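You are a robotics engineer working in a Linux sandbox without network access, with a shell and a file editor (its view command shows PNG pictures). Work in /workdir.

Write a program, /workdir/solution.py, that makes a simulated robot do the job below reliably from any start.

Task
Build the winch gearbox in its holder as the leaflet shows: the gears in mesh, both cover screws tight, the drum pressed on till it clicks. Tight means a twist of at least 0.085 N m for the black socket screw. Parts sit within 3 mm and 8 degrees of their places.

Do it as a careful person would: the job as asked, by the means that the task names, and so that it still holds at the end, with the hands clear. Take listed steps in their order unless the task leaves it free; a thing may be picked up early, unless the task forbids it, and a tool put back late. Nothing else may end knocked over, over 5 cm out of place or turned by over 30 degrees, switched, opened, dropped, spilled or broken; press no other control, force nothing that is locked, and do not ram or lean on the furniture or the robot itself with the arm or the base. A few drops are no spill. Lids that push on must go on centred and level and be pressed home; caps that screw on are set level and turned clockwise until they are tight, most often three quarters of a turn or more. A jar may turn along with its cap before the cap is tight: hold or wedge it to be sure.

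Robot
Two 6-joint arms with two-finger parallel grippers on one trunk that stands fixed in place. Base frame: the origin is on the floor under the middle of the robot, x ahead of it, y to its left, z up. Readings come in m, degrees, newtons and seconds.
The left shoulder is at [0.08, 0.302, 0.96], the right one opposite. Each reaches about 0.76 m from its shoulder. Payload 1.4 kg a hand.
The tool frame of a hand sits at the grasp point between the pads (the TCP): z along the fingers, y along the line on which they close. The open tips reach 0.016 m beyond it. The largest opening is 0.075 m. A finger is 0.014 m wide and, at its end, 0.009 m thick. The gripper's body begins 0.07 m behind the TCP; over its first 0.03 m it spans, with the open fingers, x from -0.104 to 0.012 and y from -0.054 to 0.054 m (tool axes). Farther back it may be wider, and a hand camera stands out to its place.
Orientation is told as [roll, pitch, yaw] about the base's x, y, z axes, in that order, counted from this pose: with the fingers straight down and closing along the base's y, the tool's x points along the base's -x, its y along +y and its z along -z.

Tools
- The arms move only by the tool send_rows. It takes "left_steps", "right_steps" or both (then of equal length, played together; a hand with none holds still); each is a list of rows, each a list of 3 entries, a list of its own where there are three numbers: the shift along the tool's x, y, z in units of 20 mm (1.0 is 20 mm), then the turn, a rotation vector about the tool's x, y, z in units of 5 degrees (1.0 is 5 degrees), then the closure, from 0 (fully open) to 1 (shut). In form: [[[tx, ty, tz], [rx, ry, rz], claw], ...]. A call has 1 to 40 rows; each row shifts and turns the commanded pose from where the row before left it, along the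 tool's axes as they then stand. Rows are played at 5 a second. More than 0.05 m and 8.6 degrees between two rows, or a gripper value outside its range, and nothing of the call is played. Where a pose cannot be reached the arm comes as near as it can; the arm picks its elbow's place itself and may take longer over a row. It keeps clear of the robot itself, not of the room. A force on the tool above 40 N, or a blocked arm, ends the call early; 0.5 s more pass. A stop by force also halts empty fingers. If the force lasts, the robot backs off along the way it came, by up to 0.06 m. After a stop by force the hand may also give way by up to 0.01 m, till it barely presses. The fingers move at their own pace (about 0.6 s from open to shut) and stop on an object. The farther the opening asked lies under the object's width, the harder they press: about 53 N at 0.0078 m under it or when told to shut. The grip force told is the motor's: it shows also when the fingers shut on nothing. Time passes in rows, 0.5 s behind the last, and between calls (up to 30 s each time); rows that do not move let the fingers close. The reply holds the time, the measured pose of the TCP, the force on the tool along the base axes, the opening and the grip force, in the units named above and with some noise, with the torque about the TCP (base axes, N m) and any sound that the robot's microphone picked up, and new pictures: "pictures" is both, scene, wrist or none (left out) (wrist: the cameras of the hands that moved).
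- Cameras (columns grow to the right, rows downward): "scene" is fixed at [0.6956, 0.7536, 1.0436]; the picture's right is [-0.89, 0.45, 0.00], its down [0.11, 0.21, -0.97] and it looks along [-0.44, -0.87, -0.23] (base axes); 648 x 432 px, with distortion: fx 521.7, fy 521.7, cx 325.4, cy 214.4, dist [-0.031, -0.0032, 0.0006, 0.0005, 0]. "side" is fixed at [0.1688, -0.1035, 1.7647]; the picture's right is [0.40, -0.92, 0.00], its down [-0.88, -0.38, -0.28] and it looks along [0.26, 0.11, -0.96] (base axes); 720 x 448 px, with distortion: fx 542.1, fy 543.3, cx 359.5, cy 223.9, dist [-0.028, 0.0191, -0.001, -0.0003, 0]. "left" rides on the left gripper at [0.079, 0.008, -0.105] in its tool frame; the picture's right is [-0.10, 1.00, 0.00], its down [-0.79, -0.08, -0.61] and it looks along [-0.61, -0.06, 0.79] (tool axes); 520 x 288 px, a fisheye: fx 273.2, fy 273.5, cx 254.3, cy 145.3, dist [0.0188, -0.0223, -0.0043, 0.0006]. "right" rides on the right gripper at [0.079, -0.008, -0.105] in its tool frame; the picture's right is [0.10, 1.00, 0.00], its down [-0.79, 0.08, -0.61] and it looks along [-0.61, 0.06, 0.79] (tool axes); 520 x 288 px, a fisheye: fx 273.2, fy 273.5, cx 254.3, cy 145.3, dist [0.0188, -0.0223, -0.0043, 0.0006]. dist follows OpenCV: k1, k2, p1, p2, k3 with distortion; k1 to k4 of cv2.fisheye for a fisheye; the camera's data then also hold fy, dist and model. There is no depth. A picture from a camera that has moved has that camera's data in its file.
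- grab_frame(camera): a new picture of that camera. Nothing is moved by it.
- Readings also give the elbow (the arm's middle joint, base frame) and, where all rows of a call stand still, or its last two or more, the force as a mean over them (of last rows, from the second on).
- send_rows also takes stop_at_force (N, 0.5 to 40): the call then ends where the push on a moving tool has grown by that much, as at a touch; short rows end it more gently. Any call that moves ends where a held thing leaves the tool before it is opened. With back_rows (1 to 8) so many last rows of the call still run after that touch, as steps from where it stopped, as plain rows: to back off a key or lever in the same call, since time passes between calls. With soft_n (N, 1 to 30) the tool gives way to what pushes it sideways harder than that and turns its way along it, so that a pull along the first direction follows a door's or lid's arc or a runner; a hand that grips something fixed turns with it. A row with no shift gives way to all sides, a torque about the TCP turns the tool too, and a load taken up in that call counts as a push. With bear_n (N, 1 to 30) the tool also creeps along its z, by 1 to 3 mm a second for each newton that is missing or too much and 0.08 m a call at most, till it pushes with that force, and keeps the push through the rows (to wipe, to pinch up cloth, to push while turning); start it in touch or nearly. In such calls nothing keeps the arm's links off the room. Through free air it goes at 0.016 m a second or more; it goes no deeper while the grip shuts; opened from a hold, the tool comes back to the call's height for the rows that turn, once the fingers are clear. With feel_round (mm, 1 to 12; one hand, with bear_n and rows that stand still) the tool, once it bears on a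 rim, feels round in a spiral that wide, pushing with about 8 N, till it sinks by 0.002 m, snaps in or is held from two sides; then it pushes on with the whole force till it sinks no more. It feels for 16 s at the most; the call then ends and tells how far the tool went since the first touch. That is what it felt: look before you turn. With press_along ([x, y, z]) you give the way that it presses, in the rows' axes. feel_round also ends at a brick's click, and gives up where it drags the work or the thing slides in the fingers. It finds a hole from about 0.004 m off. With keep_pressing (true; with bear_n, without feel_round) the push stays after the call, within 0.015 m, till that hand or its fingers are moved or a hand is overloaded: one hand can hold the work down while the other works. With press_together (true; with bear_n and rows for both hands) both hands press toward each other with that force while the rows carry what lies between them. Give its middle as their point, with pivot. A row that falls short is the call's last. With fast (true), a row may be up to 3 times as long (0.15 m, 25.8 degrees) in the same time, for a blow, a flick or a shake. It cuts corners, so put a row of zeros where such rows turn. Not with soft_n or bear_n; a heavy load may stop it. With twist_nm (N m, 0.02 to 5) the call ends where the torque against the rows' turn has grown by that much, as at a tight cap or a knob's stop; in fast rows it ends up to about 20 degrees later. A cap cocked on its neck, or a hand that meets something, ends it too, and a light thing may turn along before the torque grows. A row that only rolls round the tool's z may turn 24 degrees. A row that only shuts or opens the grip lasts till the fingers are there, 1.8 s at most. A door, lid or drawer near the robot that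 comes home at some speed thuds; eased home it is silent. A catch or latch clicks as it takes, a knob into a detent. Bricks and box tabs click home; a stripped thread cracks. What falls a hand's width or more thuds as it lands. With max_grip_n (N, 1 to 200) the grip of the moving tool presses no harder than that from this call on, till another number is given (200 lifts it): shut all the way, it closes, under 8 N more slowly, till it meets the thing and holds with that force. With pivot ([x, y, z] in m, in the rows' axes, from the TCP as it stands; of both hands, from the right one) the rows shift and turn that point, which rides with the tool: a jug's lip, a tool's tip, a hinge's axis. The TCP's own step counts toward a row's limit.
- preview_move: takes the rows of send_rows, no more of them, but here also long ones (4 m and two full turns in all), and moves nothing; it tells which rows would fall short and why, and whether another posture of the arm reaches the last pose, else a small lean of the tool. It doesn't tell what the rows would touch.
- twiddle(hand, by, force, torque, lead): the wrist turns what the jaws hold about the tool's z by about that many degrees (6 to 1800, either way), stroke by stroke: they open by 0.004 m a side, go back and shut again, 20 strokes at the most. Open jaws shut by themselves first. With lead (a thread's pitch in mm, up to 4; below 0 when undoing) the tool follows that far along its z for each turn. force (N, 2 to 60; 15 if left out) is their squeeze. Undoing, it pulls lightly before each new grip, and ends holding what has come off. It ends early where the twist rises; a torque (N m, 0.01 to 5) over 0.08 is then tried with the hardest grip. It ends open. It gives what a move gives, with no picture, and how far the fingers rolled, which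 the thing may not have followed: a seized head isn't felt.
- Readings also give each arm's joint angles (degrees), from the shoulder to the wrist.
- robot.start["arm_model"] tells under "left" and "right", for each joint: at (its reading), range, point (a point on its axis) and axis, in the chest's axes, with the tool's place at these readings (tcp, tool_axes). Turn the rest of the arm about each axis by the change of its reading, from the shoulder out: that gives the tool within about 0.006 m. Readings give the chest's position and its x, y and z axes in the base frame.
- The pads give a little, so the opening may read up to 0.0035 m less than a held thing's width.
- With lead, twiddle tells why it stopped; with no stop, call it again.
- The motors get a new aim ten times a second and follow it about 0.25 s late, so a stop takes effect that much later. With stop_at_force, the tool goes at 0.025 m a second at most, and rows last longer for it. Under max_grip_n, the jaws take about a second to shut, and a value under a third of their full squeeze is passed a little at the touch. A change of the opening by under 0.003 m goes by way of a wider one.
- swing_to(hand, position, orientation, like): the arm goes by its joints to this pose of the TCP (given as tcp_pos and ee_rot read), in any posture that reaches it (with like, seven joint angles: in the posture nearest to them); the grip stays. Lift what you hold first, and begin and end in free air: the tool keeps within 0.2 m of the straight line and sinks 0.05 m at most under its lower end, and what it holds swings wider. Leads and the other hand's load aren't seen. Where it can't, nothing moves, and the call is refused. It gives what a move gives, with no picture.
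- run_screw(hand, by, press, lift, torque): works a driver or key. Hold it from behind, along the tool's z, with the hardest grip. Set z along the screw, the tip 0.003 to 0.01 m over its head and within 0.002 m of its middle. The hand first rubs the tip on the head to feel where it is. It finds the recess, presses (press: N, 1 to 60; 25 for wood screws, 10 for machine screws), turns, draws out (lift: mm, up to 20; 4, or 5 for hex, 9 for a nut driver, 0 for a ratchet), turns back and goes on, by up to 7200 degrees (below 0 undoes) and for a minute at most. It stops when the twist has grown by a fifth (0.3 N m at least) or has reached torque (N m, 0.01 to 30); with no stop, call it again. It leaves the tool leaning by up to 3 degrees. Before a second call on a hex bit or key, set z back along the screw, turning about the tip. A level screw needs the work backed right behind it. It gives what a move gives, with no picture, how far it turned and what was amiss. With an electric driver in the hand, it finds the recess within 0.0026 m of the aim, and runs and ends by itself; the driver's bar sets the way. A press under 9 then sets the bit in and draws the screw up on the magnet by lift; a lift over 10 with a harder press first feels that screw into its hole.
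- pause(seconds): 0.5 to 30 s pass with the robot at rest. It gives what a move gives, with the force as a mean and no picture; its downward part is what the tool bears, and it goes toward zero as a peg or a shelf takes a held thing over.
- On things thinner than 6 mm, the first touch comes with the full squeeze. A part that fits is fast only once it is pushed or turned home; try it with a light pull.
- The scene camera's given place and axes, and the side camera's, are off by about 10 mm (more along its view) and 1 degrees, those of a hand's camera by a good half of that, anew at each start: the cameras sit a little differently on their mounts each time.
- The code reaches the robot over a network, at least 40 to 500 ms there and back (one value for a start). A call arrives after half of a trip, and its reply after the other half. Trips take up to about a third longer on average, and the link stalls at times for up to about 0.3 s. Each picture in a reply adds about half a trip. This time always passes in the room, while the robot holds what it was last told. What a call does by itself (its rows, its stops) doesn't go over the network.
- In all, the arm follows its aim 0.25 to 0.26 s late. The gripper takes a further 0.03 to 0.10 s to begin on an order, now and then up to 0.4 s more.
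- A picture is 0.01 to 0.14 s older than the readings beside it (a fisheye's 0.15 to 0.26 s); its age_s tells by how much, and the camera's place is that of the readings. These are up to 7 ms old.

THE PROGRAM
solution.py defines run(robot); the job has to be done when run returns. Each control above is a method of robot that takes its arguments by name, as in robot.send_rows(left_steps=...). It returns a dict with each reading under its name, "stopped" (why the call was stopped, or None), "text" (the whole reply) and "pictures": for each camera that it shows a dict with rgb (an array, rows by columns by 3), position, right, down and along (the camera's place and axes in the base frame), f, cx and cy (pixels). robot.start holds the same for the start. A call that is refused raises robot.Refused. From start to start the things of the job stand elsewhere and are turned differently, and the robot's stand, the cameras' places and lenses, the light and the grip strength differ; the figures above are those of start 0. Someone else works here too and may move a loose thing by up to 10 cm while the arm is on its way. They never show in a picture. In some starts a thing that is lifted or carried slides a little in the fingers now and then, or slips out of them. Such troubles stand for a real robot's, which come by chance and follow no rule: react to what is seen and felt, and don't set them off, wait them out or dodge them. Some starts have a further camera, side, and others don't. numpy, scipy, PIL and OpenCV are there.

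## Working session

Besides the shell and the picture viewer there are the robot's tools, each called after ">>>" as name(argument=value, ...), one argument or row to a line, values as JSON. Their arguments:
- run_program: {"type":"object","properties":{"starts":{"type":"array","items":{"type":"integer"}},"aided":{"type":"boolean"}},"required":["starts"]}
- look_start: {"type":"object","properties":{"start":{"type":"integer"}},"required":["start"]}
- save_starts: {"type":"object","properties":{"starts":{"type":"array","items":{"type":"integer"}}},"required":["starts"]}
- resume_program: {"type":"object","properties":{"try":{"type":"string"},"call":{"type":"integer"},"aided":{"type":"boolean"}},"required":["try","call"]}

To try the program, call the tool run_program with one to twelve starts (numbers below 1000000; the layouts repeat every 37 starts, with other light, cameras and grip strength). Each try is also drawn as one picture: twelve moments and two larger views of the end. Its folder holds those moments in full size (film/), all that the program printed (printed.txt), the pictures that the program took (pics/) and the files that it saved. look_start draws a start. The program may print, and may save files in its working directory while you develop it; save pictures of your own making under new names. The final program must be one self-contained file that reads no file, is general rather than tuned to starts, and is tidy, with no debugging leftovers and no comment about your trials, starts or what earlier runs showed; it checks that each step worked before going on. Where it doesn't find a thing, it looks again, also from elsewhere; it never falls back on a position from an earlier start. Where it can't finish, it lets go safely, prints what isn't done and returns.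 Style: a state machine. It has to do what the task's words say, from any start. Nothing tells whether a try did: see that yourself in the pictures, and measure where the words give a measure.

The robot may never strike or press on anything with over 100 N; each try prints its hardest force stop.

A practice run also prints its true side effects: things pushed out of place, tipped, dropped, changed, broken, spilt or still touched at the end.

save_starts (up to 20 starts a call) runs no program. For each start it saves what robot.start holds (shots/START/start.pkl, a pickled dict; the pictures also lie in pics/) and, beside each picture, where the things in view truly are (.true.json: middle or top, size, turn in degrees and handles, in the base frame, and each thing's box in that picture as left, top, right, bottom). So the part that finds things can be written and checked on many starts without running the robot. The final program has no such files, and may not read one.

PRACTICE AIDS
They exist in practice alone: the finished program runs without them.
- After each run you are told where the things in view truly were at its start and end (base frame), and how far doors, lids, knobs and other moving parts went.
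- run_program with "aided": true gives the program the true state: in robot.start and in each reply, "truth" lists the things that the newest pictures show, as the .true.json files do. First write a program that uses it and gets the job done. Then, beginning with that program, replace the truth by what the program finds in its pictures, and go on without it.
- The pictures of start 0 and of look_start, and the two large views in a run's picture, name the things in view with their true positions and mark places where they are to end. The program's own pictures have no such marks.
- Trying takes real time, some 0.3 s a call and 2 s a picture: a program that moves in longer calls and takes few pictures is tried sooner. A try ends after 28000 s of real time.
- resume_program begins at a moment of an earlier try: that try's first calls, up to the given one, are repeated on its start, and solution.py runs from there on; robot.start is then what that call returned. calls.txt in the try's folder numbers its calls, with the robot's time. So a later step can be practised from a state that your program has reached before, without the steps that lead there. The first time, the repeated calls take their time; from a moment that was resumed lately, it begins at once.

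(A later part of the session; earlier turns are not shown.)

```bash
cd /workdir && cat src/g_plan.py
```

```text
# --------------------------------------------------------------------------
# How to take a part, where to put it, and the way there
# --------------------------------------------------------------------------

# A step of the leaflet: the work, the part, its place along the case, and the heights over the
# table at which its foot enters and at which it is seated. Both screws have to be in their
# threads before one of them clamps the cover.
Step = collections.namedtuple('Step', 'work kind place entry seat')
LEAFLET = [Step(work, kind, place, entry * MM, seat * MM) for work, kind, place, entry, seat in (
    *(('fit', 'bush', place, 16, 8) for place in (IN, OUT, MID)),
    *(('fit', 'short shaft', place, 21.5, 7.5) for place in (IN, MID)),
    ('fit', 'long shaft', OUT, 21.5, 7.5),
    ('fit', 'spacer', OUT, 65.5, 21.5),
    ('fit', 'orange gear', MID, 50.5, 21.5),
    ('fit', 'pinion', IN, 50.5, 21.5),
    ('fit', 'blue gear', OUT, 65.5, 30.5),
    ('fit', 'cover', 0, 65.5, 42),
    *(('fit', 'screw', place, 48, 42) for place in SCREW_HOLES),
    ('start', 'screw', SCREW_HOLES[1], 48, 42),
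    *(('tighten', 'screw', place, 48, 42) for place in SCREW_HOLES),
    ('fit', 'drum', OUT, 65.5, 52))]

# How far over a part's foot the fingertips end, its width there, and the least and the most
# that the fingers may lean when it is fitted.
Grip = collections.namedtuple('Grip', 'height width least most')
GRIPS = {kind: Grip(height * MM, width * MM, *leans) for kind, height, width, *leans in (
    ('bush', 7.7, 17, -15, 15), ('short shaft', 31, 6, -50, 50), ('long shaft', 46, 6, -50, 50),
    ('spacer', 2, 11, -4, 15), ('orange gear', 10.5, 18, -4, 15), ('pinion', 10.5, 11, -4, 15),
    ('blue gear', 2, 48, -4, 15), ('cover', 1, 54, -4, 15), ('screw', 10.7, 10, -15, 25), ('drum', 8, 30, -8, 15))}
# The same for parts on their side or head, with the fingertips a little under that point of the axis.
LYING_GRIPS = {kind: Grip(height * MM, width * MM, -lean, lean) for kind, height, width, lean in (
    ('bush', 6.7, 17, 0), ('short shaft', 35, 6, 50), ('long shaft', 50, 6, 50), ('spacer', 1.5, 11, 0),
    ('pinion', 1.5, 18, 0), ('screw', 11.5, 10, 35), ('drum', 17, 30, 0))}
ON_SHAFT = ('spacer', 'orange gear', 'pinion', 'blue gear', 'cover', 'drum')
STEADY_TILT = 8                     # at about this lean, a load from below does not bend the wrist
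TILTS = (STEADY_TILT, 12, 15, 20, 25, 30, 40, 47, 50), (4, 0, -4, -8, -14)
PORCH = 0.255                       # from this x on, the hand can turn clear of the trunk
TRUNK_SHADE = 0.165                 # short of this x, the trunk is in a hand camera's view
EASY = 10 * MM                      # the reach to spare at poses that need not be exact
LET_GO = 7 * MM                     # how much wider than a part the fingers open to leave it
ROUND_HEAD = 20 * MM                # the opening with which they go round a screw's head


def lying(thing):
    return thing.lean > 45 and thing.kind in LYING_GRIPS


def grip_of(thing):
    return (LYING_GRIPS if lying(thing) else GRIPS)[thing.kind]


def grip_point(thing):
    """Where a part is gripped, in its own frame. The cover is held by the hole that meets its shaft first."""
    return at((0, (OUT + 5 * MM) * (thing.kind == 'cover')), grip_of(thing).height)


def may_lean(thing, tilt):
    return grip_of(thing).least - 1 < tilt < grip_of(thing).most + 1


def grasp_of(thing, yaw, tilt, roll=0.0, shallow=False):
    """The tool's pose for gripping a thing, with the heading counted from the thing's own."""
    grip, slope = grip_of(thing), np.sin(np.radians(abs(roll)))
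    point = thing.pose @ grip_point(thing)
    if lying(thing):
        point[2] = max(point[2] - (2 if shallow else 4.5) * MM, thing.underside + 0.3 * MM)
    else:
        point[2] = max(point[2], TABLE + 1.2 * MM + (grip.width / 2 + 14 * MM) * slope,
                       shallow * (thing.underside + thing.shape.height - 4.5 * MM))
    return tips_at(point, attitude(thing.pose.yaw + yaw, tilt, roll))


def between_pads(thing, tool):
    """The pose in the tool frame that a part takes once the pads have squeezed it."""
    held, point = tool.inv() @ thing.pose, grip_point(thing)
    R = held.R
    for k in (2, 1) if thing.kind == 'cover' else (2,):
        R = turn(cross(R[:, k], unit(R[:, k] * [1, 0, 1]))) @ R
    return Pose((held @ point) * [1, 0, 1] - R @ point, R)


def swivel(arm, pose):
    """The tool's heading, counted from the direction in which the arm reaches out."""
    out = pose.p - arm_base(arm.hand)
    return wrap(pose.yaw - np.degrees(np.arctan2(out[1], out[0])))


def clear_view(arm, relief, pose, points):
    """To which of the points the camera has a clear line with the tool at this pose."""
    eye = pose @ arm.mount.p
    return relief.seen(eye, points) & (eye[0] > TRUNK_SHADE)


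def rate(arm, relief, pose, widths, rise, sight):
    """How good a pose is by reach, room and the view of the points sight; -inf if impossible."""
    if abs(swivel(arm, pose)) > 125 or posture(arm.hand, pose)[2] < -0.025:
        return -np.inf
    if any(norm(pose.p - other.p) < 0.015 and angle_between(pose.R, other.R) < 20 for other in arm.barred):
        return -np.inf
    spare = arm.spare(pose, rise)
    room = relief.room(pose, *widths) if spare > 3 * MM else 0
    if not room:
        return -np.inf
    view = clear_view(arm, relief, pose.shifted(UP * rise / 2), sight).mean()
    across = max(0, -SIDE[arm.hand] * pose.p[1])
    return (min(spare / 0.03, 1) - (min(spare - 0.016, 0) / 0.008) ** 2 + min(np.log(room), 1.8) + 2 * view
            - (swivel(arm, pose) / 110) ** 2 / 2 - 5 * across)


class Plan:
    """Which arm takes a thing and how, and the pose in which the thing is to be left."""

    def __init__(self, arm, thing, angles, opening):
        self.arm, self.thing, self.angles, self.opening = arm, thing, angles, opening
        self.width = grip_of(thing).width
        self.merit = self.goal = self.step = None
        self.blind = False          # whether the hand won't see the thing well as it takes it

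    def grasp(self):
        return grasp_of(self.thing, *self.angles)

    def held(self):
        return between_pads(self.thing, self.grasp())

    def stretched(self):
        """Whether the arm is so nearly straight at the grasp that it is unsteady."""
        grasp = self.grasp()
        return self.arm.spare(grasp.shifted(0.022 * unit(at(grasp.p - arm_base(self.arm.hand), 0)))) < 0


def best(plans):
    return max((plan for plan in plans if plan and plan.merit > -np.inf), key=lambda plan: plan.merit, default=None)


def rim_of(thing):
    """Points around a thing where it is gripped."""
    return ring(grip_of(thing).width / 2, 0, 8)[0] + thing.pose @ np.maximum(grip_point(thing), (-1, -1, 3 * MM))


def plan_grasp(arm, thing, relief, tilt, roll=0, askew=False, shallow=False):
    """The best way for this arm to take the thing with this lean of the fingers, or None."""
    width, sight = grip_of(thing).width, rim_of(thing)
    if thing.kind == 'cover':
        ways = [(side + skew, abs(skew)) for side in (-90, 90) for skew in (range(-25, 26, 5) if askew else (0,))]
    elif 8 < thing.lean < 172:
        ways = [(end + skew, abs(skew)) for end in (0, 180) for skew in (range(-45, 46, 15) if askew else (0,))]
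    else:
        ways = [(yaw, 0) for yaw in range(-180, 180, 6 if askew else 12)]
    for spread in (14 * MM, 8 * MM, 4 * MM)[:2 if thing.upright else 3]:
        plans = []
        for yaw, skew in ways:
            across = (width + 14 * MM * np.sin(np.radians(skew))) / np.cos(np.radians(skew))
            plan = Plan(arm, thing, (yaw, tilt, roll, shallow), min(across + spread, OPENING))
            grasp = plan.grasp()
            steady = grasp.R @ attitude(0, STEADY_TILT)[2]
            slant = np.degrees(np.arccos(np.clip(steady @ thing.pose.R[:, 2], -1, 1)))
            plan.merit = (rate(arm, relief, grasp, (width, plan.opening), 0.02, sight)
                          - 0.04 * (slant + skew + 2 * abs(roll)) - shallow + 50 * spread)
            plans.append(plan)
        plan = best(plans)
        if plan:
            plan.blind = not thing.upright or clear_view(arm, relief, plan.grasp().shifted(UP * 0.01), sight).mean() < 0.7
            return plan
    return None


def slide(arm, pose):
    """How far the joints let the hand slide outward at this pose, for each length that it is held back from sinking."""
    points, axes, _ = posture(arm.hand, pose)
    shoulder, wrist = (-cross(axes[k], pose.p - points[k])[2] for k in (1, 3))
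    return 2.1 + 14 * wrist - 4 * shoulder


def plan_goal(plan, held, goals, rise, relief):
    """The merit and the pose of the best of these goals for a part that is held so."""
    arm, widths = plan.arm, (plan.width, plan.width + LET_GO)
    sight = ring(5 * MM, min(rise, 0.01), 8)[0] + goals[0].p
    goals = [goal for goal in goals if abs(swivel(arm, goal @ held.inv())) < 88] or goals
    return max(((rate(arm, relief, goal @ held.inv(), widths, rise, sight), goal) for goal in goals),
               key=lambda rated: rated[0])


def plan_fitting(arms, bench, thing, step):
    """The best way to take a thing straight to its seat, or None."""
    around = bench.relief([thing])
    within = bench.relief([thing] + bench.at_place(step.place))
    seats = [bench.case @ Pose([0, step.place, step.seat + 0.7 * MM], spin(yaw))
             for yaw in range(0, 360, 360 if thing.kind == 'cover' else 12)]
    plans = []
    for arm, tilts in itertools.product(arms, TILTS):
        for tilt in (tilt for tilt in tilts if may_lean(thing, tilt - thing.lean)):
            plan = plan_grasp(arm, thing, around, tilt)
            if plan and not plan.stretched() and may_lean(thing, (seats[0] @ plan.held().inv()).tilt):
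                merit, plan.goal = plan_goal(plan, plan.held(), seats, step.entry - step.seat + 0.015, within)
                if thing.kind in ON_SHAFT + ('bush',):
                    merit -= 1.5 * abs(slide(arm, plan.goal @ plan.held().inv())) ** 1.5
                plan.merit, plan.step = plan.merit + merit, step
                if plan.merit > -np.inf and any(p.arm is arm and p.merit > plan.merit for p in plans):
                    break
                plans.append(plan)
    return best(plans)


def free_spots(bench, thing, relief):
    """Some places on the mat with room for the thing and the fingers, the handiest first."""
    taken = (relief.layers[1][::2, ::2] > 0) | ~bench.mat
    free = cv2.distanceTransform(np.uint8(~taken), cv2.DIST_L2, 5)[::4, ::4] * CELL
    spots = CELLS[::4, ::4] + UP * TABLE
    need = min(thing.shape.radius, CASE_HALF[0]) + 0.012
    out = np.min([norm(spots[..., :2] - arm_base(hand)[:2]) for hand in HANDS], 0)
    handy = 0.4 if thing.upright else 0.5
    cost = 3 * abs(out - handy) + norm(spots - thing.pose.p) - 6 * np.minimum(free, need + 0.035)
    kept = []
    for spot in spots[free > need][np.argsort(cost[free > need])]:
        if len(kept) < 14 and all(norm(spot - other) > 0.03 for other in kept):
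            kept.append(spot)
    return kept


def leaving(plan, held):
    """The pose over the origin in which to let go of a part, so that it rests as upright as it can."""
    width = plan.width + LET_GO

    def rated(R):
        part = Thing(plan.thing.kind, Pose([0, 0, 0], R)).on_level(0)
        drop = max(0, (headroom(width) - (part.pose @ held.inv() @ gripper_skin(width))[:, 2]).max() + 0.2 * MM)
        rest = part.rested().lean
        return rest + abs(part.lean - rest) + 3 * drop / MM, part.pose.shifted(UP * drop)

    turns = [np.eye(3)] + [attitude(0, tilt) @ held.R for tilt in range(-28, 46, 2)]
    return min(map(rated, turns), key=lambda option: option[0])[1]


def stands_up(thing, pose):
    return Thing(thing.kind, pose).rested().upright


def places_aside(plan, held, bench, relief):
    """Poses on free places of the mat in which to leave a part that is held so.

    One that stays on its side is turned with its foot away from the arm.
    """
    left, skin = leaving(plan, held), plan.thing.shape.skin()
    for spot in free_spots(bench, plan.thing, relief):
        goals = [Pose(spot + left.p, spin(yaw) @ left.R) for yaw in range(-180, 180, 15)]
        goals = [goal for goal in goals if relief.lift(goal @ skin) < 0.5 * MM
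                 and (goal.R[2, 2] > 0.7 or goal.R[:2, 2] @ (spot - arm_base(plan.arm.hand))[:2] < 0.02)]
        if goals:
            merit, goal = plan_goal(plan, held, goals, 0.02, relief)
            if merit > -np.inf:
                yield goal


def plans_aside(arms, bench, thing):
    """Ways to set a thing down on a free place of the mat."""
    relief = bench.relief([thing])
    straight = [(tilt,) for tilt in sum(TILTS, (-21,))]
    askew = list(itertools.product((-20, -10, 20, 30, 40, 45, 50), (-10, -5, 0, 5, 10), [True]))
    shallow = [(tilt, 0, True, True) for tilt, in straight]
    for around, ways in ((relief, straight), (relief, askew), (relief.daring(), askew + shallow)):
        plans = list(filter(None, (plan_grasp(arm, thing, around, *way) for arm in arms for way in ways)))
        if plans:
            break
    for plan in sorted(plans, key=lambda plan: (not stands_up(thing, leaving(plan, plan.held())), -plan.merit))[:3]:
        for plan.goal in places_aside(plan, plan.held(), bench, relief):
            yield plan


def plan_staging(arms, bench, thing, step):
    """A way to set a thing down where it can be taken up for its step; failing that, where it can be stood up."""
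    def fits(bench, there):
        return plan_fitting(arms, bench, there, step)

    def rises(bench, there):
        return any(stands_up(there, plan.goal) for plan in itertools.islice(plans_aside(arms, bench, there), 1))

    plans = [copy.copy(plan) for plan in itertools.islice(plans_aside(arms, bench, thing), 10)]
    for suits in (fits,) if thing.upright else (fits, rises):
        for plan in plans:
            there = Thing(thing.kind, plan.goal).rested()
            if suits(bench.with_moved(thing, there), there):
                return plan
    return plans[0] if plans and not thing.upright else None


def plan_step(arms, bench, step):
    """The next thing to do for a step of the leaflet, or None."""
    things = bench.of_kind(step.kind)
    things = [thing for thing in things if covers(bench.case, HOLDER_HALF, thing.middle)] or things
    for rider in bench.loose if step.kind == 'cover' else ():
        if rider.underside > things[0].underside + MM and covers(things[0].pose, CASE_HALF + 8 * MM, rider.middle):
            return next(plans_aside(arms, bench, rider), None)
    reversible = [thing for thing in things if thing.kind in REVERSIBLE and not thing.upright]
    for planner in (plan_fitting, plan_staging):
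        for choice in (things, reversible):
            plan = best(planner(arms, bench, thing, step) for thing in choice)
            if plan:
                return plan
            for thing in reversible:
                thing.reverse()
    return None


def framed(arm, pose, points, side=1.1):
    """Which of the points are in the camera's picture, and not behind the open fingers."""
    x, y, z = ((pose @ arm.mount).inv() @ points).T
    return (abs(x) < side * z) & (-0.42 * z < y) & (y < np.where(abs(x) < 0.12 * z, 0.25, -0.08) * z)


def viewpoints(arm, bench, relief, point):
    """Free poses from which the camera looks at a point, each after its merit. The mat's grid has to show as well."""
    ahead, grid = -swivel(arm, Pose(point)), CELLS[::10, ::10][bench.mat[::10, ::10]] + UP * MAT
    for yaw, tilt in itertools.product(range(-100, 101, 20), (0, -15, 20)):
        R = attitude(ahead + yaw, tilt)
        line_of_sight = R @ arm.mount.R @ unit(np.array([0, -0.22, 1]))
        for away in (0.18, 0.21, 0.25):
            place = point - line_of_sight * away - R @ arm.mount.p
            pose = within_reach(arm, Pose(np.maximum(place, (PORCH, -1, 0)), R), 2 * EASY)
            if framed(arm, pose, point, 0.6) and arm.spare(pose) > 0 and relief.lift(pose @ gripper_skin(OPENING)) < -0.012:
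                squares = (framed(arm, pose, grid) & (norm(grid - pose.p) < 0.25)).sum()
                yield (min(squares / 25, 1.5) - 8 * norm(pose @ arm.mount.p - point) - (yaw / 110) ** 2 / 2
                       - 0.01 * abs(tilt) - 5 * max(0, -SIDE[arm.hand] * pose.p[1])), pose
                break


def plan_views(arms, bench, thing):
    """An arm, and two poses from which it has the thing in clear view from different sides."""
    relief, options = bench.relief([thing]), []
    for arm in arms:
        views = [(merit + 3 * clear_view(arm, relief, pose, rim_of(thing)).mean(), pose)
                 for merit, pose in viewpoints(arm, bench, relief, thing.middle)]
        options += [(a[0] + b[0] + min(abs(wrap(a[1].yaw - b[1].yaw)), 80) / 50, arm, [a[1], b[1]])
                    for a, b in itertools.combinations(views, 2)]
    if not options:
        raise Trouble(f'there is no view of the {thing.kind}')
    return max(options, key=lambda option: option[0])[1:]


def plan_search(arm, bench, relief, point):
    """Poses that show the table around a point, each one most of what those before have not."""
    spots = CELLS[::4, ::4][bench.table[::4, ::4] & (norm(CELLS[::4, ::4] - at(point, 0)) < 0.16)]
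    spots[:, 2] = relief.under(spots, 1) + 3 * MM
    odds = 1 / (1 + (norm((spots - point)[:, :2]) / 0.03) ** 3)
    views = [(merit, pose, (framed(arm, pose, spots) & clear_view(arm, relief, pose, spots))
              * np.minimum(1, (0.2 / norm(spots - pose @ arm.mount.p)) ** 2))
             for corner in CORNERS for merit, pose in viewpoints(arm, bench, relief, at(point[:2] + 0.03 * corner, TABLE))]
    while views:
        _, pose, shown = views.pop(np.argmax([shown @ odds / (odds.sum() + 1e-9) + 0.08 * merit for merit, _, shown in views]))
        odds *= 1 - 0.8 * shown
        yield pose


def within_reach(arm, pose, margin=4 * MM):
    """The pose, drawn toward the middle of the arm's range till it has this much to spare."""
    base = arm_base(arm.hand)
    middle = at(base + 0.33 * unit(unit(at(pose.p - base, 0)) + [0.5, 0, 0]), min(pose.p[2] + 0.02, TABLE + 0.14))
    for _ in range(12):
        lack = margin - arm.spare(pose)
        if lack < 0:
            break
        pose = pose.shifted(unit(middle - pose.p) * min(lack + 2 * MM, 0.03))
    return pose


def between(arm, start, goal):
    """Poses on the line from start to goal, between which the wrist turns the way that it can."""
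    turns = swivel(arm, start), swivel(arm, goal)
    leans = np.array([[start.tilt, start.roll], [goal.tilt, goal.roll]])
    count = 2 + int(max(norm(goal.p - start.p) / 0.035, norm(leans[1] - leans[0]) / 6,
                        (abs(turns[1] - turns[0]) + abs(wrap(goal.yaw - turns[1] - start.yaw + turns[0]))) / 9))
    for share in np.linspace(0, 1, count):
        point = start.p + (goal.p - start.p) * share
        yaw = turns[0] + (turns[1] - turns[0]) * share - swivel(arm, Pose(point))
        yield Pose(point, attitude(yaw, *(leans[0] + (leans[1] - leans[0]) * share)))


def way_over(arm, start, goal, relief, skin, margin):
    """Poses on a level way from over start to over goal, on which the skin clears everything.

    Close to the trunk the hand does not turn: it goes straight out from there, and straight in.
    """
    porches = [pose.shifted([max(0, PORCH - pose.p[0]) * (pose.p[2] < TRUNK[:, 2].max()), 0, 0]) for pose in (start, goal)]
    course = [start, *between(arm, *porches), goal]
    level = TABLE
    for _ in range(3):
        poses = [within_reach(arm, Pose(at(pose.p, max(pose.p[2], level)), pose.R), margin) for pose in course]
        lacks = [relief.lift(pose @ skin) + 0.012 for pose in poses]
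        if max(lacks) < MM:
            break
        level = max(max(level, pose.p[2]) + lack for pose, lack in zip(poses, lacks) if lack > 0)
    return poses


def way_up(arm, pose, level):
    """Poses from this one up to a level, as straight as the arm's reach allows, in growing steps."""
    poses, step = [pose], 4 * MM
    while (height := pose.p[2] + step) < level:
        pose = Pose(at(poses[-1].p, height), pose.R)
        poses.append(within_reach(arm, pose))
        step = min(1.3 * step, 0.018)
    return poses


def head_grasp(point, yaw, gap=2.5 * MM):
    """The tool's pose for turning a screw at this point by its head, with the fingertips so far over the cover."""
    return Pose(at(point, TABLE + POST_TOP + Cover.height + gap + HEEL[2]), attitude(yaw, 0))


def plan_turning(arms, bench, screw):
    """The arm, and the headings from and to which its upright fingers can turn a screw clockwise."""
    relief, widths = bench.relief([screw]), (GRIPS['screw'].width, ROUND_HEAD + 2 * MM)
    point = head_grasp(screw.pose.p, 0).p
    yaws, options = np.arange(-130, 131, 10), []
    for arm in arms:
        ahead = -swivel(arm, Pose(point))
        merits = np.array([rate(arm, relief, head_grasp(point, ahead + yaw), widths, 0.02, point[None]) for yaw in yaws])
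        options += [(merits[k:k + count].min() + 0.5 * count, arm, ahead + yaws[k + count - 1], ahead + yaws[k])
                    for count in range(4, 14) for k in range(len(yaws) - count + 1)]
    merit, *plan = max(options, key=lambda option: option[0])
    if merit == -np.inf:
        raise Trouble('there is no room to turn the screw')
    return plan


class Hunt:
    """Where a hole may lie around its measured place, given where a part did not go in."""
    SPOTS = np.stack(np.meshgrid(*[np.arange(-16, 17) * 0.25 * MM] * 2, [0], indexing='ij'), -1)[:, :, 0]
    CAPTURE = 0.9 * MM

    def __init__(self, yaw, doubt):
        """The pads centre a part from the sides, so there is more doubt along the heading yaw."""
        local = self.SPOTS @ spin(yaw) / doubt
        self.odds = np.exp(-norm(local / (1, 0.7, 1)) ** 2 / 2) + 0.08 * np.exp(-norm(local / (2.5, 1.5, 1)) ** 2 / 2)

    def missed(self, offset):
        self.odds *= 1 - 0.85 * np.exp(-(norm(self.SPOTS - at(offset, 0)) / self.CAPTURE) ** 4)

    def chances(self):
        return cv2.GaussianBlur(self.odds, (0, 0), 2.4).ravel()

    def best(self):
        return self.SPOTS.reshape(-1, 3)[self.chances().argmax()]

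    def promising(self, offset):
        away, chances = norm(self.SPOTS - at(offset, 0)).ravel(), self.chances()
        return away.min() < MM and chances[away.argmin()] > 0.45 * chances.max()
```

```bash
cd /workdir && cat src/f_bench.py
```

```text
# --------------------------------------------------------------------------
# Finding what is on the table
# --------------------------------------------------------------------------

WOOD = ('beech', 'table', 'bronze')
DARK = ('black', 'grey')
STEEL = ('grey', 'white', 'black', 'glass')
COLOURS_OF = {'bush': ('bronze',), 'short shaft': STEEL, 'long shaft': STEEL, 'spacer': DARK,
              'orange gear': ('orange',), 'pinion': ('white',), 'blue gear': ('blue',),
              'cover': ('glass',), 'screw': DARK, 'drum': ('red',)}
BOX_TOP = 75 * MM                   # the height that is assumed of other things on the table
CELL = 2 * MM
CELLS = np.stack(np.meshgrid(*(c + (np.arange(n // 2) + 0.5) * CELL for c, n in zip(Relief.CORNER, Relief.SIZE)),
                             [0.0], indexing='ij'), -1)[:, :, 0]


def cell_of(points):
    return tuple(np.clip(((points[..., :2] - Relief.CORNER) / CELL).astype(int), 0, np.array(CELLS.shape[:2]) - 1).T)


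class Thing:
    """A part of the gearbox, and where it is."""

    def __init__(self, kind, pose):
        self.kind, self.pose = kind, pose
        self.examined = False       # whether it has been measured from two sides where it is
        self.turned = 0.0           # the degrees by which a screw has been turned in its hole

    @property
    def shape(self):
        return SHAPES[self.kind]

    def solids(self):
        return [self.pose @ solid for solid in self.shape.solids()]

    @property
    def middle(self):
        return self.pose @ at((0, 0), self.shape.height / 2)

    @property
    def underside(self):
        return (self.pose @ self.shape.skin())[:, 2].min()

    @property
    def lean(self):
        return np.degrees(np.arccos(np.clip(self.pose.R[2, 2], -1, 1)))

    @property
    def upright(self):
        return self.lean < 8

    def on_level(self, z):
        return Thing(self.kind, self.pose.shifted(UP * (z - self.underside)))

    def rested(self, z=TABLE):
        """Itself as it will lie when it is let go on a level face."""
        leans = LEANS[self.kind][int(self.lean > TIPPING.get(self.kind, 180)):]
        lean = min(leans, key=lambda lean: abs(lean - self.lean))
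        x, y, _ = self.pose.R[:, 2]
        return laid(self.kind, self.middle, np.degrees(np.arctan2(-y, -x)) if lean else self.pose.yaw, lean).on_level(z)

    def reverse(self):
        """Takes its other end for its foot."""
        self.pose = self.pose @ Pose([0, 0, self.shape.height], turn([np.pi, 0, 0]))

    def likeness(self, shot):
        return likeness(shot, self.solids(), COLOURS_OF[self.kind])


def laid(kind, middle, yaw, lean):
    """A thing whose foot is swung from under its middle toward the heading yaw."""
    R = spin(yaw) @ turn([0, -np.radians(lean), 0])
    return Thing(kind, Pose(middle - R[:, 2] * SHAPES[kind].height / 2, R))


def bearings(kind, middle, leans):
    """A thing of this kind in all the ways in which it could lie with these leans."""
    return [laid(kind, middle, yaw, lean) for lean in leans for yaw in range(0, 360, 30 if lean % 180 else 360)]


def likeness(shot, solids, colours):
    """How well a silhouette agrees with the pixels of these colours, from 0 to 1.

    Also gives how many of its pixels are in view, their share, and how far the colours lie off it.
    """
    corners = shot.project(np.concatenate(solids))
    low = np.maximum(corners.min(0) - 8, 0).astype(int)
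    high = np.minimum(corners.max(0) + 9, shot.hidden.shape[::-1]).astype(int)
    if (high - low < 12).any():
        return 0.0, 0, 0, np.zeros(2)
    crop = np.s_[low[1]:high[1], low[0]:high[0]]
    whole = shot.paint(solids)[crop]
    inside = whole & ~shot.hidden[crop]
    own = shot.coloured(colours, crop) & grown(whole, 4)
    if inside.sum() < 0.25 * whole.sum() or not (own & inside).any():
        return 0.0, 0, 0, np.zeros(2)
    found = own | (inside & shot.coloured(STEEL, crop))
    offset = np.mean(np.nonzero(found), 1) - np.mean(np.nonzero(inside), 1)
    score = (found & inside).sum() / (found | inside).sum() * min(1, 1.6 * own[inside].mean())
    return score, inside.sum(), inside.sum() / whole.sum(), offset[::-1]


def agreement(shots, solids, colours):
    """The likeness in the two best of the pictures that show the solids large enough."""
    scores = [score * min(1, pixels / 60) for score, pixels, *_ in (likeness(s, solids, colours) for s in shots)]
    return np.mean(sorted(scores)[-2:])


def centred(shot, thing):
    """The thing, shifted on its level till it lies on its colour in the picture."""
    for _ in range(3):
        middle = thing.middle
        way = shot.on_level(shot.project(middle) + thing.likeness(shot)[3], middle[2]) - middle
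        thing = Thing(thing.kind, thing.pose.shifted(way))
    return thing


def shaft_fit(shot, pose, doubt):
    """A shaft's pose in the block, the share of its edges found, and that of a long one's upper end."""
    pose, share = align(shot, above(SHAPES['short shaft'], BLOCK_TOP - HOLE_FLOOR + 2 * MM), pose,
                        freedom((0.7, 0.7, 0), (doubt, doubt, 0)), 1.5)
    upper = above(SHAPES['long shaft'], SHAPES['short shaft'].height + 3 * MM)
    return pose, share, align(shot, upper, pose, freedom((0.3, 0.3, 0)))[1]


def shaft_top(shot, upright):
    """How far the top of a shaft in its bush leans from the pose upright, and the share of its edges found."""
    lever = upright.p[2] - TABLE - FLOOR
    leans = np.array([[1, 0, 0, 0, -lever, 0], [0, 1, 0, lever, 0, 0]]) * np.radians(1.8)
    pose, share = align(shot, above(Round([(3, -22, 0)]), -21 * MM), upright,
                        leans.T @ leans + freedom((0.3, 0.3, 0), (0.3, 0.3, 0)), 2.2)
    return at(pose.p - upright.p, 0), share


def match(shots, thing):
    """How well a thing agrees with all of these pictures."""
    scores = [score * np.sqrt(share) for score, _, share, _ in (thing.likeness(shot) for shot in shots)]
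    return sum(scores) / (len(shots) + 0.3) - max(0, TABLE - thing.underside) / 0.02


def climb(shots, thing, free):
    """The pose near the thing's that agrees best with the pictures; if free, also in height and lean."""
    def moved(terms):
        return laid(thing.kind, terms[:3], *terms[3:])

    terms = np.r_[thing.middle, thing.pose.yaw, thing.lean]
    steps = np.diag([MM, MM, MM * free, 5 * (free or thing.lean % 179 > 1), 5 * free])
    score = match(shots, thing)
    for scale in (3, 3, 1.5, 1.5, 0.7, 0.7, 0.3):
        for step in [way * step * scale for step in steps[steps.any(1)] for way in (1, -1)]:
            while (better := match(shots, moved(terms + step))) > score:
                score, terms = better, terms + step
    yaw, lean = terms[3], wrap(terms[4])
    return laid(thing.kind, terms[:3], yaw + 180 * (lean < 0), abs(lean))


def edge_share(shots, thing):
    """The share of its edges that the nearest pictures show."""
    return np.mean([align(shot, thing.shape.outline, centred(shot, thing).pose, freedom(shifts=(1, 1, 0)))[1]
                    for shot in nearest_views(shots, thing.middle[None])] or [0])


def top_view(shots, colours, z, farthest=0.5):
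    """For each of CELLS, the share of the views that show these colours at that height; -1 if none."""
    votes, total = np.zeros((2,) + CELLS.shape[:2], np.float32)
    for shot in shots:
        way = CELLS + (UP * z - shot.pose.p)
        near = (norm(way) < farthest) & (way @ shot.pose.R[:, 2] > 0.5 * norm(way))
        uv = shot.project(way[near] + shot.pose.p)
        seen = shot.shows(uv)
        near[near] = seen
        u, v = np.rint(uv[seen]).astype(int).T
        weight = norm(way[near]) ** -3
        votes[near] += weight * shot.coloured(colours)[v, u]
        total[near] += weight
    return np.where(total > 0, votes / (total + 1e-9), -1)


def find_slab(view, half):
    """The level frame of the rectangle that stands out best in a top view, and how well."""
    reach = int((norm(half) + 0.012) / CELL)
    spots = np.dstack(np.meshgrid(*[np.arange(-reach, reach + 1) * CELL] * 2, indexing='ij'))
    best = Pose([0, 0, TABLE]), 0.0
    for yaw in range(-90, 90, 3):
        beyond = (abs(spots @ spin(yaw)[:2, :2]) - half).max(2)
        inside, around = beyond < 0, (beyond > 0) & (beyond < 0.01)
        merit = cv2.filter2D(np.maximum(view, 0), -1, np.float32(inside / inside.sum() - around / around.sum()))
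        if merit.max() > best[1]:
            best = Pose(at(CELLS[np.unravel_index(merit.argmax(), merit.shape)], TABLE), spin(yaw)), merit.max()
    return best


def nearest_views(shots, points):
    """The two pictures that show the points best."""
    rated = [(shot.shows(shot.project(points)).mean(), norm(shot.pose.p - points.mean(0)), shot) for shot in shots]
    return [shot for share, _, shot in sorted(rated, key=lambda r: r[1] / (r[0] ** 2 + 1e-6))[:2] if share > 0.5]


def fit_slab(shots, outline, pose, turns=(0, 180)):
    """The best fit of an outline near a rough pose, which may be the wrong way round."""
    fits = []
    for yaw in turns:
        fit, shares = Pose(pose.p, spin(yaw) @ pose.R), [0.0]
        for k, shot in enumerate(nearest_views(shots, pose @ outline(UP)[0])):
            fit, share = align(shot, outline, fit, freedom((0, 0, 2), (3, 3, 0)), 0 if k else 2.5)
            shares.append(share)
        fits.append((fit, np.mean(shares[1:] or shares)))
    return max(fits, key=lambda fit: fit[1])


def find_case(shots):
    pose, merit = find_slab(top_view(shots, ('purple',), TABLE + FLOOR, 0.35), CASE_HALF)
    if merit < 0.3:
        return None
    pose, share = fit_slab(shots, case_outline, pose)
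    filled = max(likeness(shot, [pose @ solid for solid in CASE_SOLIDS], ('purple',))[0] for shot in shots)
    return pose if share > 0.5 and filled > 0.8 else None


def covers(pose, half, point):
    return (abs((pose.inv() @ point)[:2]) < half).all()


class Bench:
    """The table as far as it is known: the case, the parts, and all that is in the way."""

    def __init__(self):
        self.case = self.block = self.rest = None
        self.loose, self.fitted = [], []
        self.leans = {}             # by their places: how far the tops of the fitted shafts stand aside
        self.ground = np.zeros(CELLS.shape[:2], np.uint8)
        self.mat = self.bare = self.table = np.zeros(CELLS.shape[:2], bool)

    def fixtures(self):
        groups = (self.case, CASE_SOLIDS + HOLDER), (self.block, [BLOCK, KEY_STEM, KEY_HANDLE]), (self.rest, REST_BARS)
        return [TRUNK] + [pose @ solid for pose, solids in groups if pose for solid in solids]

    def relief(self, without=()):
        things = [thing for thing in self.loose + self.fitted if thing not in without]
        return Relief(self.ground, self.fixtures() + [solid for thing in things for solid in thing.solids()])

    def of_kind(self, kind):
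        return [thing for thing in self.loose if thing.kind == kind]

    def seat_of(self, step):
        return self.case @ Pose([0, step.place, step.seat])

    def at_place(self, place):
        """The fitted parts on the axis at this place of the case."""
        axis = self.case @ at((0, place), 0)
        return [thing for thing in self.fitted if norm((thing.pose.p - axis)[:2]) < 4 * MM]

    def with_moved(self, thing, there):
        """The bench as it would be with a loose thing at another place."""
        bench = copy.copy(self)
        bench.loose = [there if other is thing else other for other in self.loose]
        return bench

    def swap_names(self, thing, kind):
        """The thing has proved to be of this kind, so one that was taken for such is of its kind."""
        others = self.of_kind(kind)
        if others:
            others[0].kind, others[0].pose = thing.kind, Pose(at(others[0].middle, others[0].underside))
        thing.kind = kind
        self.loose.append(self.loose.pop(self.loose.index(thing)))

    def find_again(self, shots, lost, seat=None):
        """Looks for one thing in new pictures, also at a pose into which it may have dropped; whether it was found."""
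        self.loose = [thing for thing in self.loose if thing is not lost]
        if lost.kind == 'cover':
            found = self.sight_cover(shots, seat)
        else:
            found = lost.kind in SHAFTS and self.sightings(shots, [lost.kind]) or self.sight_fallen(shots, lost.kind, seat)
        if found:
            lost.pose = found[0].pose
        self.loose.append(lost)
        return bool(found)

    def read(self, shots, wanted):
        """Takes in a round of pictures. wanted are the kinds of the parts that are not fitted yet."""
        self.read_ground(shots)
        self.read_block(shots)
        self.loose = self.sight_cover(shots) if 'cover' in wanted else []
        self.loose += self.sightings(shots, wanted)
        for kind in wanted:
            if kind != 'cover' and len(self.of_kind(kind)) < wanted.count(kind):
                self.loose += self.sight_fallen(shots, kind)

    def read_block(self, shots):
        """The block is found by the red key that stands at one of its ends."""
        key = find_slab(top_view(shots, ('red',), TABLE + KEY_HANDLE[:, 2].mean()), KEY_HANDLE.max(0)[:2] - (0, KEY_HOLE))[0]
        guesses = [key @ Pose([0, 0, 0], spin(yaw + half)) @ Pose([0, -KEY_HOLE, 0])
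                   for yaw in (-6, -3, 0, 3, 6) for half in (0, 180)]
        fits = [fit_slab(shots, block_outline, guess, (0,)) for guess in guesses + [self.block] if guess]
        pose, share = max(fits, key=lambda fit: fit[1] + agreement(shots, [fit[0] @ BLOCK], WOOD))
        if share > 0.25:
            self.block = pose

    def shafts_in_block(self, shots):
        """A rating for each length of shaft in each hole of the block that holds one."""
        for y in BLOCK_HOLES:
            pose = Pose(self.block @ at((0, y), HOLE_FLOOR))
            fits = [shaft_fit(shot, pose, 1) for shot in nearest_views(shots, pose.p[None] + UP * 0.04)]
            if fits and np.mean([fit[1] for fit in fits]) > 0.42:
                yield 1.5, Thing('short shaft', pose)
                yield 1.5 + np.mean([fit[2] for fit in fits]), Thing('long shaft', pose)

    def sight_cover(self, shots, seat=None):
        """The cover: on its rest, flat on the table, or near a seat."""
        found = [fit_slab(shots, SHAPES['cover'].outline, seat, (0,))] if seat else []
        found = [fit for fit in found if fit[1] > 0.45]
        for z in (REST_TOP, 0) if self.rest else (REST_TOP,):
            pose, merit = find_slab(top_view(shots, ('glass',), TABLE + z + 4 * MM), CASE_HALF)
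            if merit > 0.3:
                found.append(fit_slab(shots, SHAPES['cover'].outline, pose.shifted(UP * z)))
        if not found:
            return []
        pose = max(found, key=lambda fit: fit[1])[0]
        if abs(pose.p[2] - TABLE - REST_TOP) < MM:
            self.rest = pose.shifted(-UP * REST_TOP)
        return [Thing('cover', pose)]

    def read_ground(self, shots):
        """Maps the mat, the bare table, and the height of the large things that stand on it.

        Dark things count as boxes, with any paper that juts out from their top; white ones, like the
        leaflet, rise away from the robot.
        """
        teal, wood, dark, white = (top_view(shots, colours, MAT) for colours in
                                   (('mat',), ('table', 'beech'), DARK, ('white',)))
        _, patches, stats, _ = cv2.connectedComponentsWithStats(np.uint8(grown(grown(teal > 0.5, -2), 4)))
        if len(stats) < 2:
            raise Trouble('the cutting mat is not in view')
        self.mat = grown(patches == 1 + stats[1:, cv2.CC_STAT_AREA].argmax(), -2)
        self.bare = self.mat | (wood > 0.3)
        near, right = np.percentile(CELLS[self.bare][:, :2], 0.3, axis=0)
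        other = (teal >= 0) & (teal + wood < 0.12) & (CELLS[..., 0] > near + 0.015) & (CELLS[..., 1] > right + 0.015)
        boxes = grown(grown(other & (dark > 0.5), -9), 9)
        _, patches = cv2.connectedComponents(np.uint8(grown(grown(other & ~boxes, -7), 7)))
        slopes = (np.bincount(patches.ravel(), white.ravel() > 0.6) * CELL ** 2 > 0.003)[patches] & (patches > 0)
        slopes = grown(grown(slopes, 25), -25) & ~self.mat
        depth = np.zeros(slopes.shape)
        for k in range(1, len(depth)):
            depth[k] = np.where(slopes[k] | ((teal[k] < 0) & (depth[k - 1] > 0)), depth[k - 1] + CELL, 0)
        paper = grown(boxes, 15) & (top_view(shots, ('white',), TABLE + BOX_TOP) > 0.5)
        heights = np.maximum(np.where(depth > 0, 1.45 * depth + 8 * MM, 0), grown(boxes | paper, 4) * (BOX_TOP + 5 * MM))
        self.ground = np.minimum(heights / MM, 255).astype(np.uint8)
        self.bare &= ~slopes
        self.table = grown(grown(self.bare, 25), -25) & (self.ground == 0)

    def may_stand_at(self, point):
        """Whether a part is to be expected with its foot at this point, on the table or on the cover."""
        if point[2] > TABLE:
            return any(covers(cover.pose, CASE_HALF + 4 * MM, point) for cover in self.of_kind('cover'))
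        taken = [(cover.pose, CASE_HALF) for cover in self.of_kind('cover')] + [(self.case, HOLDER_HALF), (self.block, BLOCK_HALF)]
        return not any(pose and covers(pose, half, point) for pose, half in taken)

    def on_table(self, thing):
        """Whether the thing has bare table around it, or stands on the cover."""
        around = ring(thing.shape.radius + 9 * MM, 0, 24, thing.middle)[0]
        return thing.pose.p[2] > TABLE + 5 * MM or self.bare[cell_of(around)].mean() > 0.45

    def blobs(self, shots, kind):
        """Places for a thing of this kind under the blobs of its colour, each with its nearest picture."""
        shape, found = SHAPES[kind], []
        floors = {TABLE} | {cover.pose.p[2] + cover.shape.height for cover in self.of_kind('cover')}
        for shot in shots:
            mask = grown(grown(shot.coloured(COLOURS_OF[kind]), 1), -1)
            _, _, stats, centres = cv2.connectedComponentsWithStats(np.uint8(mask))
            for z in floors:
                feet = shot.on_level(centres[1:], z + shape.height / 2) - UP * shape.height / 2
                away = norm(feet - shot.pose.p)
                size = stats[1:, cv2.CC_STAT_AREA] * (away / shot.focal[0]) ** 2
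                size /= shape.radius * (1.8 * shape.radius + shape.height)
                for k in np.nonzero((away < 0.42) & (size > 0.25) & (size < 2.5))[0]:
                    thing = Thing(kind, Pose(at(feet[k], z)))
                    if self.may_stand_at(thing.pose.p) and self.on_table(thing):
                        found.append((away[k] / min(size[k], 0.7), thing, shot))
        kept = []
        for _, thing, shot in sorted(found, key=lambda blob: blob[0]):
            if sum(norm(thing.pose.p - other.pose.p) < 6 * MM for other, _ in kept) < 2:
                kept.append((thing, shot))
        return kept

    def sightings(self, shots, wanted):
        """The likeliest places of the wanted parts as they are laid out, apart from the known things."""
        rated = list(self.shafts_in_block(shots)) if self.block else []
        for kind in sorted(set(wanted) - {'cover', *SHAFTS}):
            for thing, shot in self.blobs(shots, kind):
                for bearing in bearings(kind, thing.middle, LEANS[kind][:2 if kind == 'screw' else 1]):
                    guess = centred(shot, bearing.on_level(thing.pose.p[2]))
                    if guess.likeness(shot)[0] < 0.35:
                        continue
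                    if agreement(shots, guess.solids(), COLOURS_OF[kind]) > 0.3:
                        views = [view for view in shots if view.shows(view.project(guess.middle))]
                        rated.append((0.8 * edge_share(shots, guess) + 0.6 * match(views, guess)
                                      - 0.05 * (not guess.upright), guess))
        found, wanted = [], list(wanted)
        for score, thing in sorted(rated, key=lambda pair: -pair[0]):
            apart = all(norm((thing.middle - other.middle)[:2]) > thing.shape.radius + other.shape.radius
                        for other in found + self.loose if other.kind != 'cover')
            if score > 0.35 and apart and thing.kind in wanted:
                wanted.remove(thing.kind)
                found.append(thing)
        return found

    def without_known(self, shot):
        """The picture with the colours of what is known to be there hidden."""
        pale = ('grey', 'white', 'glass')
        groups = [(thing.solids(), pale if thing.kind == 'cover' else COLOURS_OF[thing.kind] + STEEL)
                  for thing in self.loose + self.fitted]
        for pose, solids, colours in ((self.case, HOLDER, STEEL), (self.block, [BLOCK], WOOD), (self.rest, REST_BARS, WOOD),
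                                      (self.block, [KEY_STEM, KEY_HANDLE], STEEL + ('red',))):
            if pose:
                groups.append(([pose @ ((s[:, None] + s) / 2).reshape(-1, 3) for s in solids], colours))
        plain = copy.copy(shot)
        plain.labels = shot.labels
        for solids, colours in groups:
            plain.hidden = plain.hidden | grown(shot.paint(solids), 2) & shot.coloured(colours)
        return plain

    def spots_of(self, shots, kind):
        """Points over the table at which the pictures agree on a blob of this kind's colour."""
        shape, spots = SHAPES[kind], []
        masks = [grown(grown(shot.coloured(COLOURS_OF[kind]), -1), 1) for shot in shots]
        blurred = [cv2.GaussianBlur(np.float32(mask), (0, 0), 2.5) for mask in masks]
        for shot, mask in zip(shots, masks):
            _, _, stats, centres = cv2.connectedComponentsWithStats(np.uint8(mask))
            for area, centre in zip(stats[1:, cv2.CC_STAT_AREA], centres[1:]):
                points = shot.on_level(centre, TABLE + np.arange(3, 60, 2) * MM)
                away = norm(points[0] - shot.pose.p)
                size = area * (away / shot.focal[0]) ** 2 / (shape.radius * (1.8 * shape.radius + shape.height))
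                if away < 0.42 and 0.2 < size < 3 and self.table[cell_of(points[0])]:
                    support = sum(sample(image, view.project(points)[None])[0] * view.shows(view.project(points))
                                  for view, image in zip(shots, blurred)) - 3 * (points[:, 2] - TABLE)
                    spots.append((support.max() * min(size, 0.7), points[support.argmax()]))
        kept = []
        for _, spot in sorted(spots, key=lambda spot: -spot[0]):
            if all(norm(spot - other) > 6 * MM for other in kept):
                kept.append(spot)
        return kept[:8]

    def buried(self, thing):
        """Whether the thing would be on the table in the midst of the case or the block."""
        return thing.underside < TABLE + 5 * MM and any(
            pose and covers(pose, half, thing.middle) for pose, half in ((self.case, CASE_HALF), (self.block, BLOCK_HALF)))

    def sight_fallen(self, shots, kind, seat=None):
        """A part that may lie anywhere and in any way, in a list; that is empty if none is in view."""
        def views_of(point):
            return sorted((shot for shot in shots if shot.shows(shot.project(point))
                           and relief.seen(shot.pose.p, point[None] + UP * 3 * MM)[0]),
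                          key=lambda shot: norm(shot.pose.p - point))[:3]

        relief, rated = self.relief(), []
        shots = [self.without_known(shot) for shot in shots]
        if seat:
            thing = Thing(kind, seat)
            views = views_of(seat @ at((0, 0), thing.shape.height))
            rated.append((match(views, thing) + edge_share(views, thing) + 0.05, thing))
        for spot in self.spots_of(shots, kind):
            views = views_of(spot)
            guesses = []
            for z in {TABLE, relief.under(spot, 1)} if views else ():
                for lean in LEANS[kind]:
                    starts = [centred(views[0], thing.on_level(z)) for thing in bearings(kind, spot, [lean])]
                    guesses.append(climb(views, max(starts, key=lambda thing: match(views, thing)), False))
            rated += [(match(views, thing) + edge_share(views, thing) - 0.04 * (not thing.upright), thing)
                      for thing in guesses if not self.buried(thing)]
            if len(views) > 1:
                starts = bearings(kind, spot, LEANS[kind])
                thing = climb(views, max(starts, key=lambda thing: match(views, thing)), True)
                if relief.under(thing.pose @ thing.shape.skin(), 2).max() > max(thing.underside, TABLE) + 3 * MM:
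                    rated.append((match(views, thing) + edge_share(views, thing) - 0.12, thing))
        return [thing for score, thing in sorted(rated, key=lambda pair: -pair[0])[:1] if score > 0.7]
```

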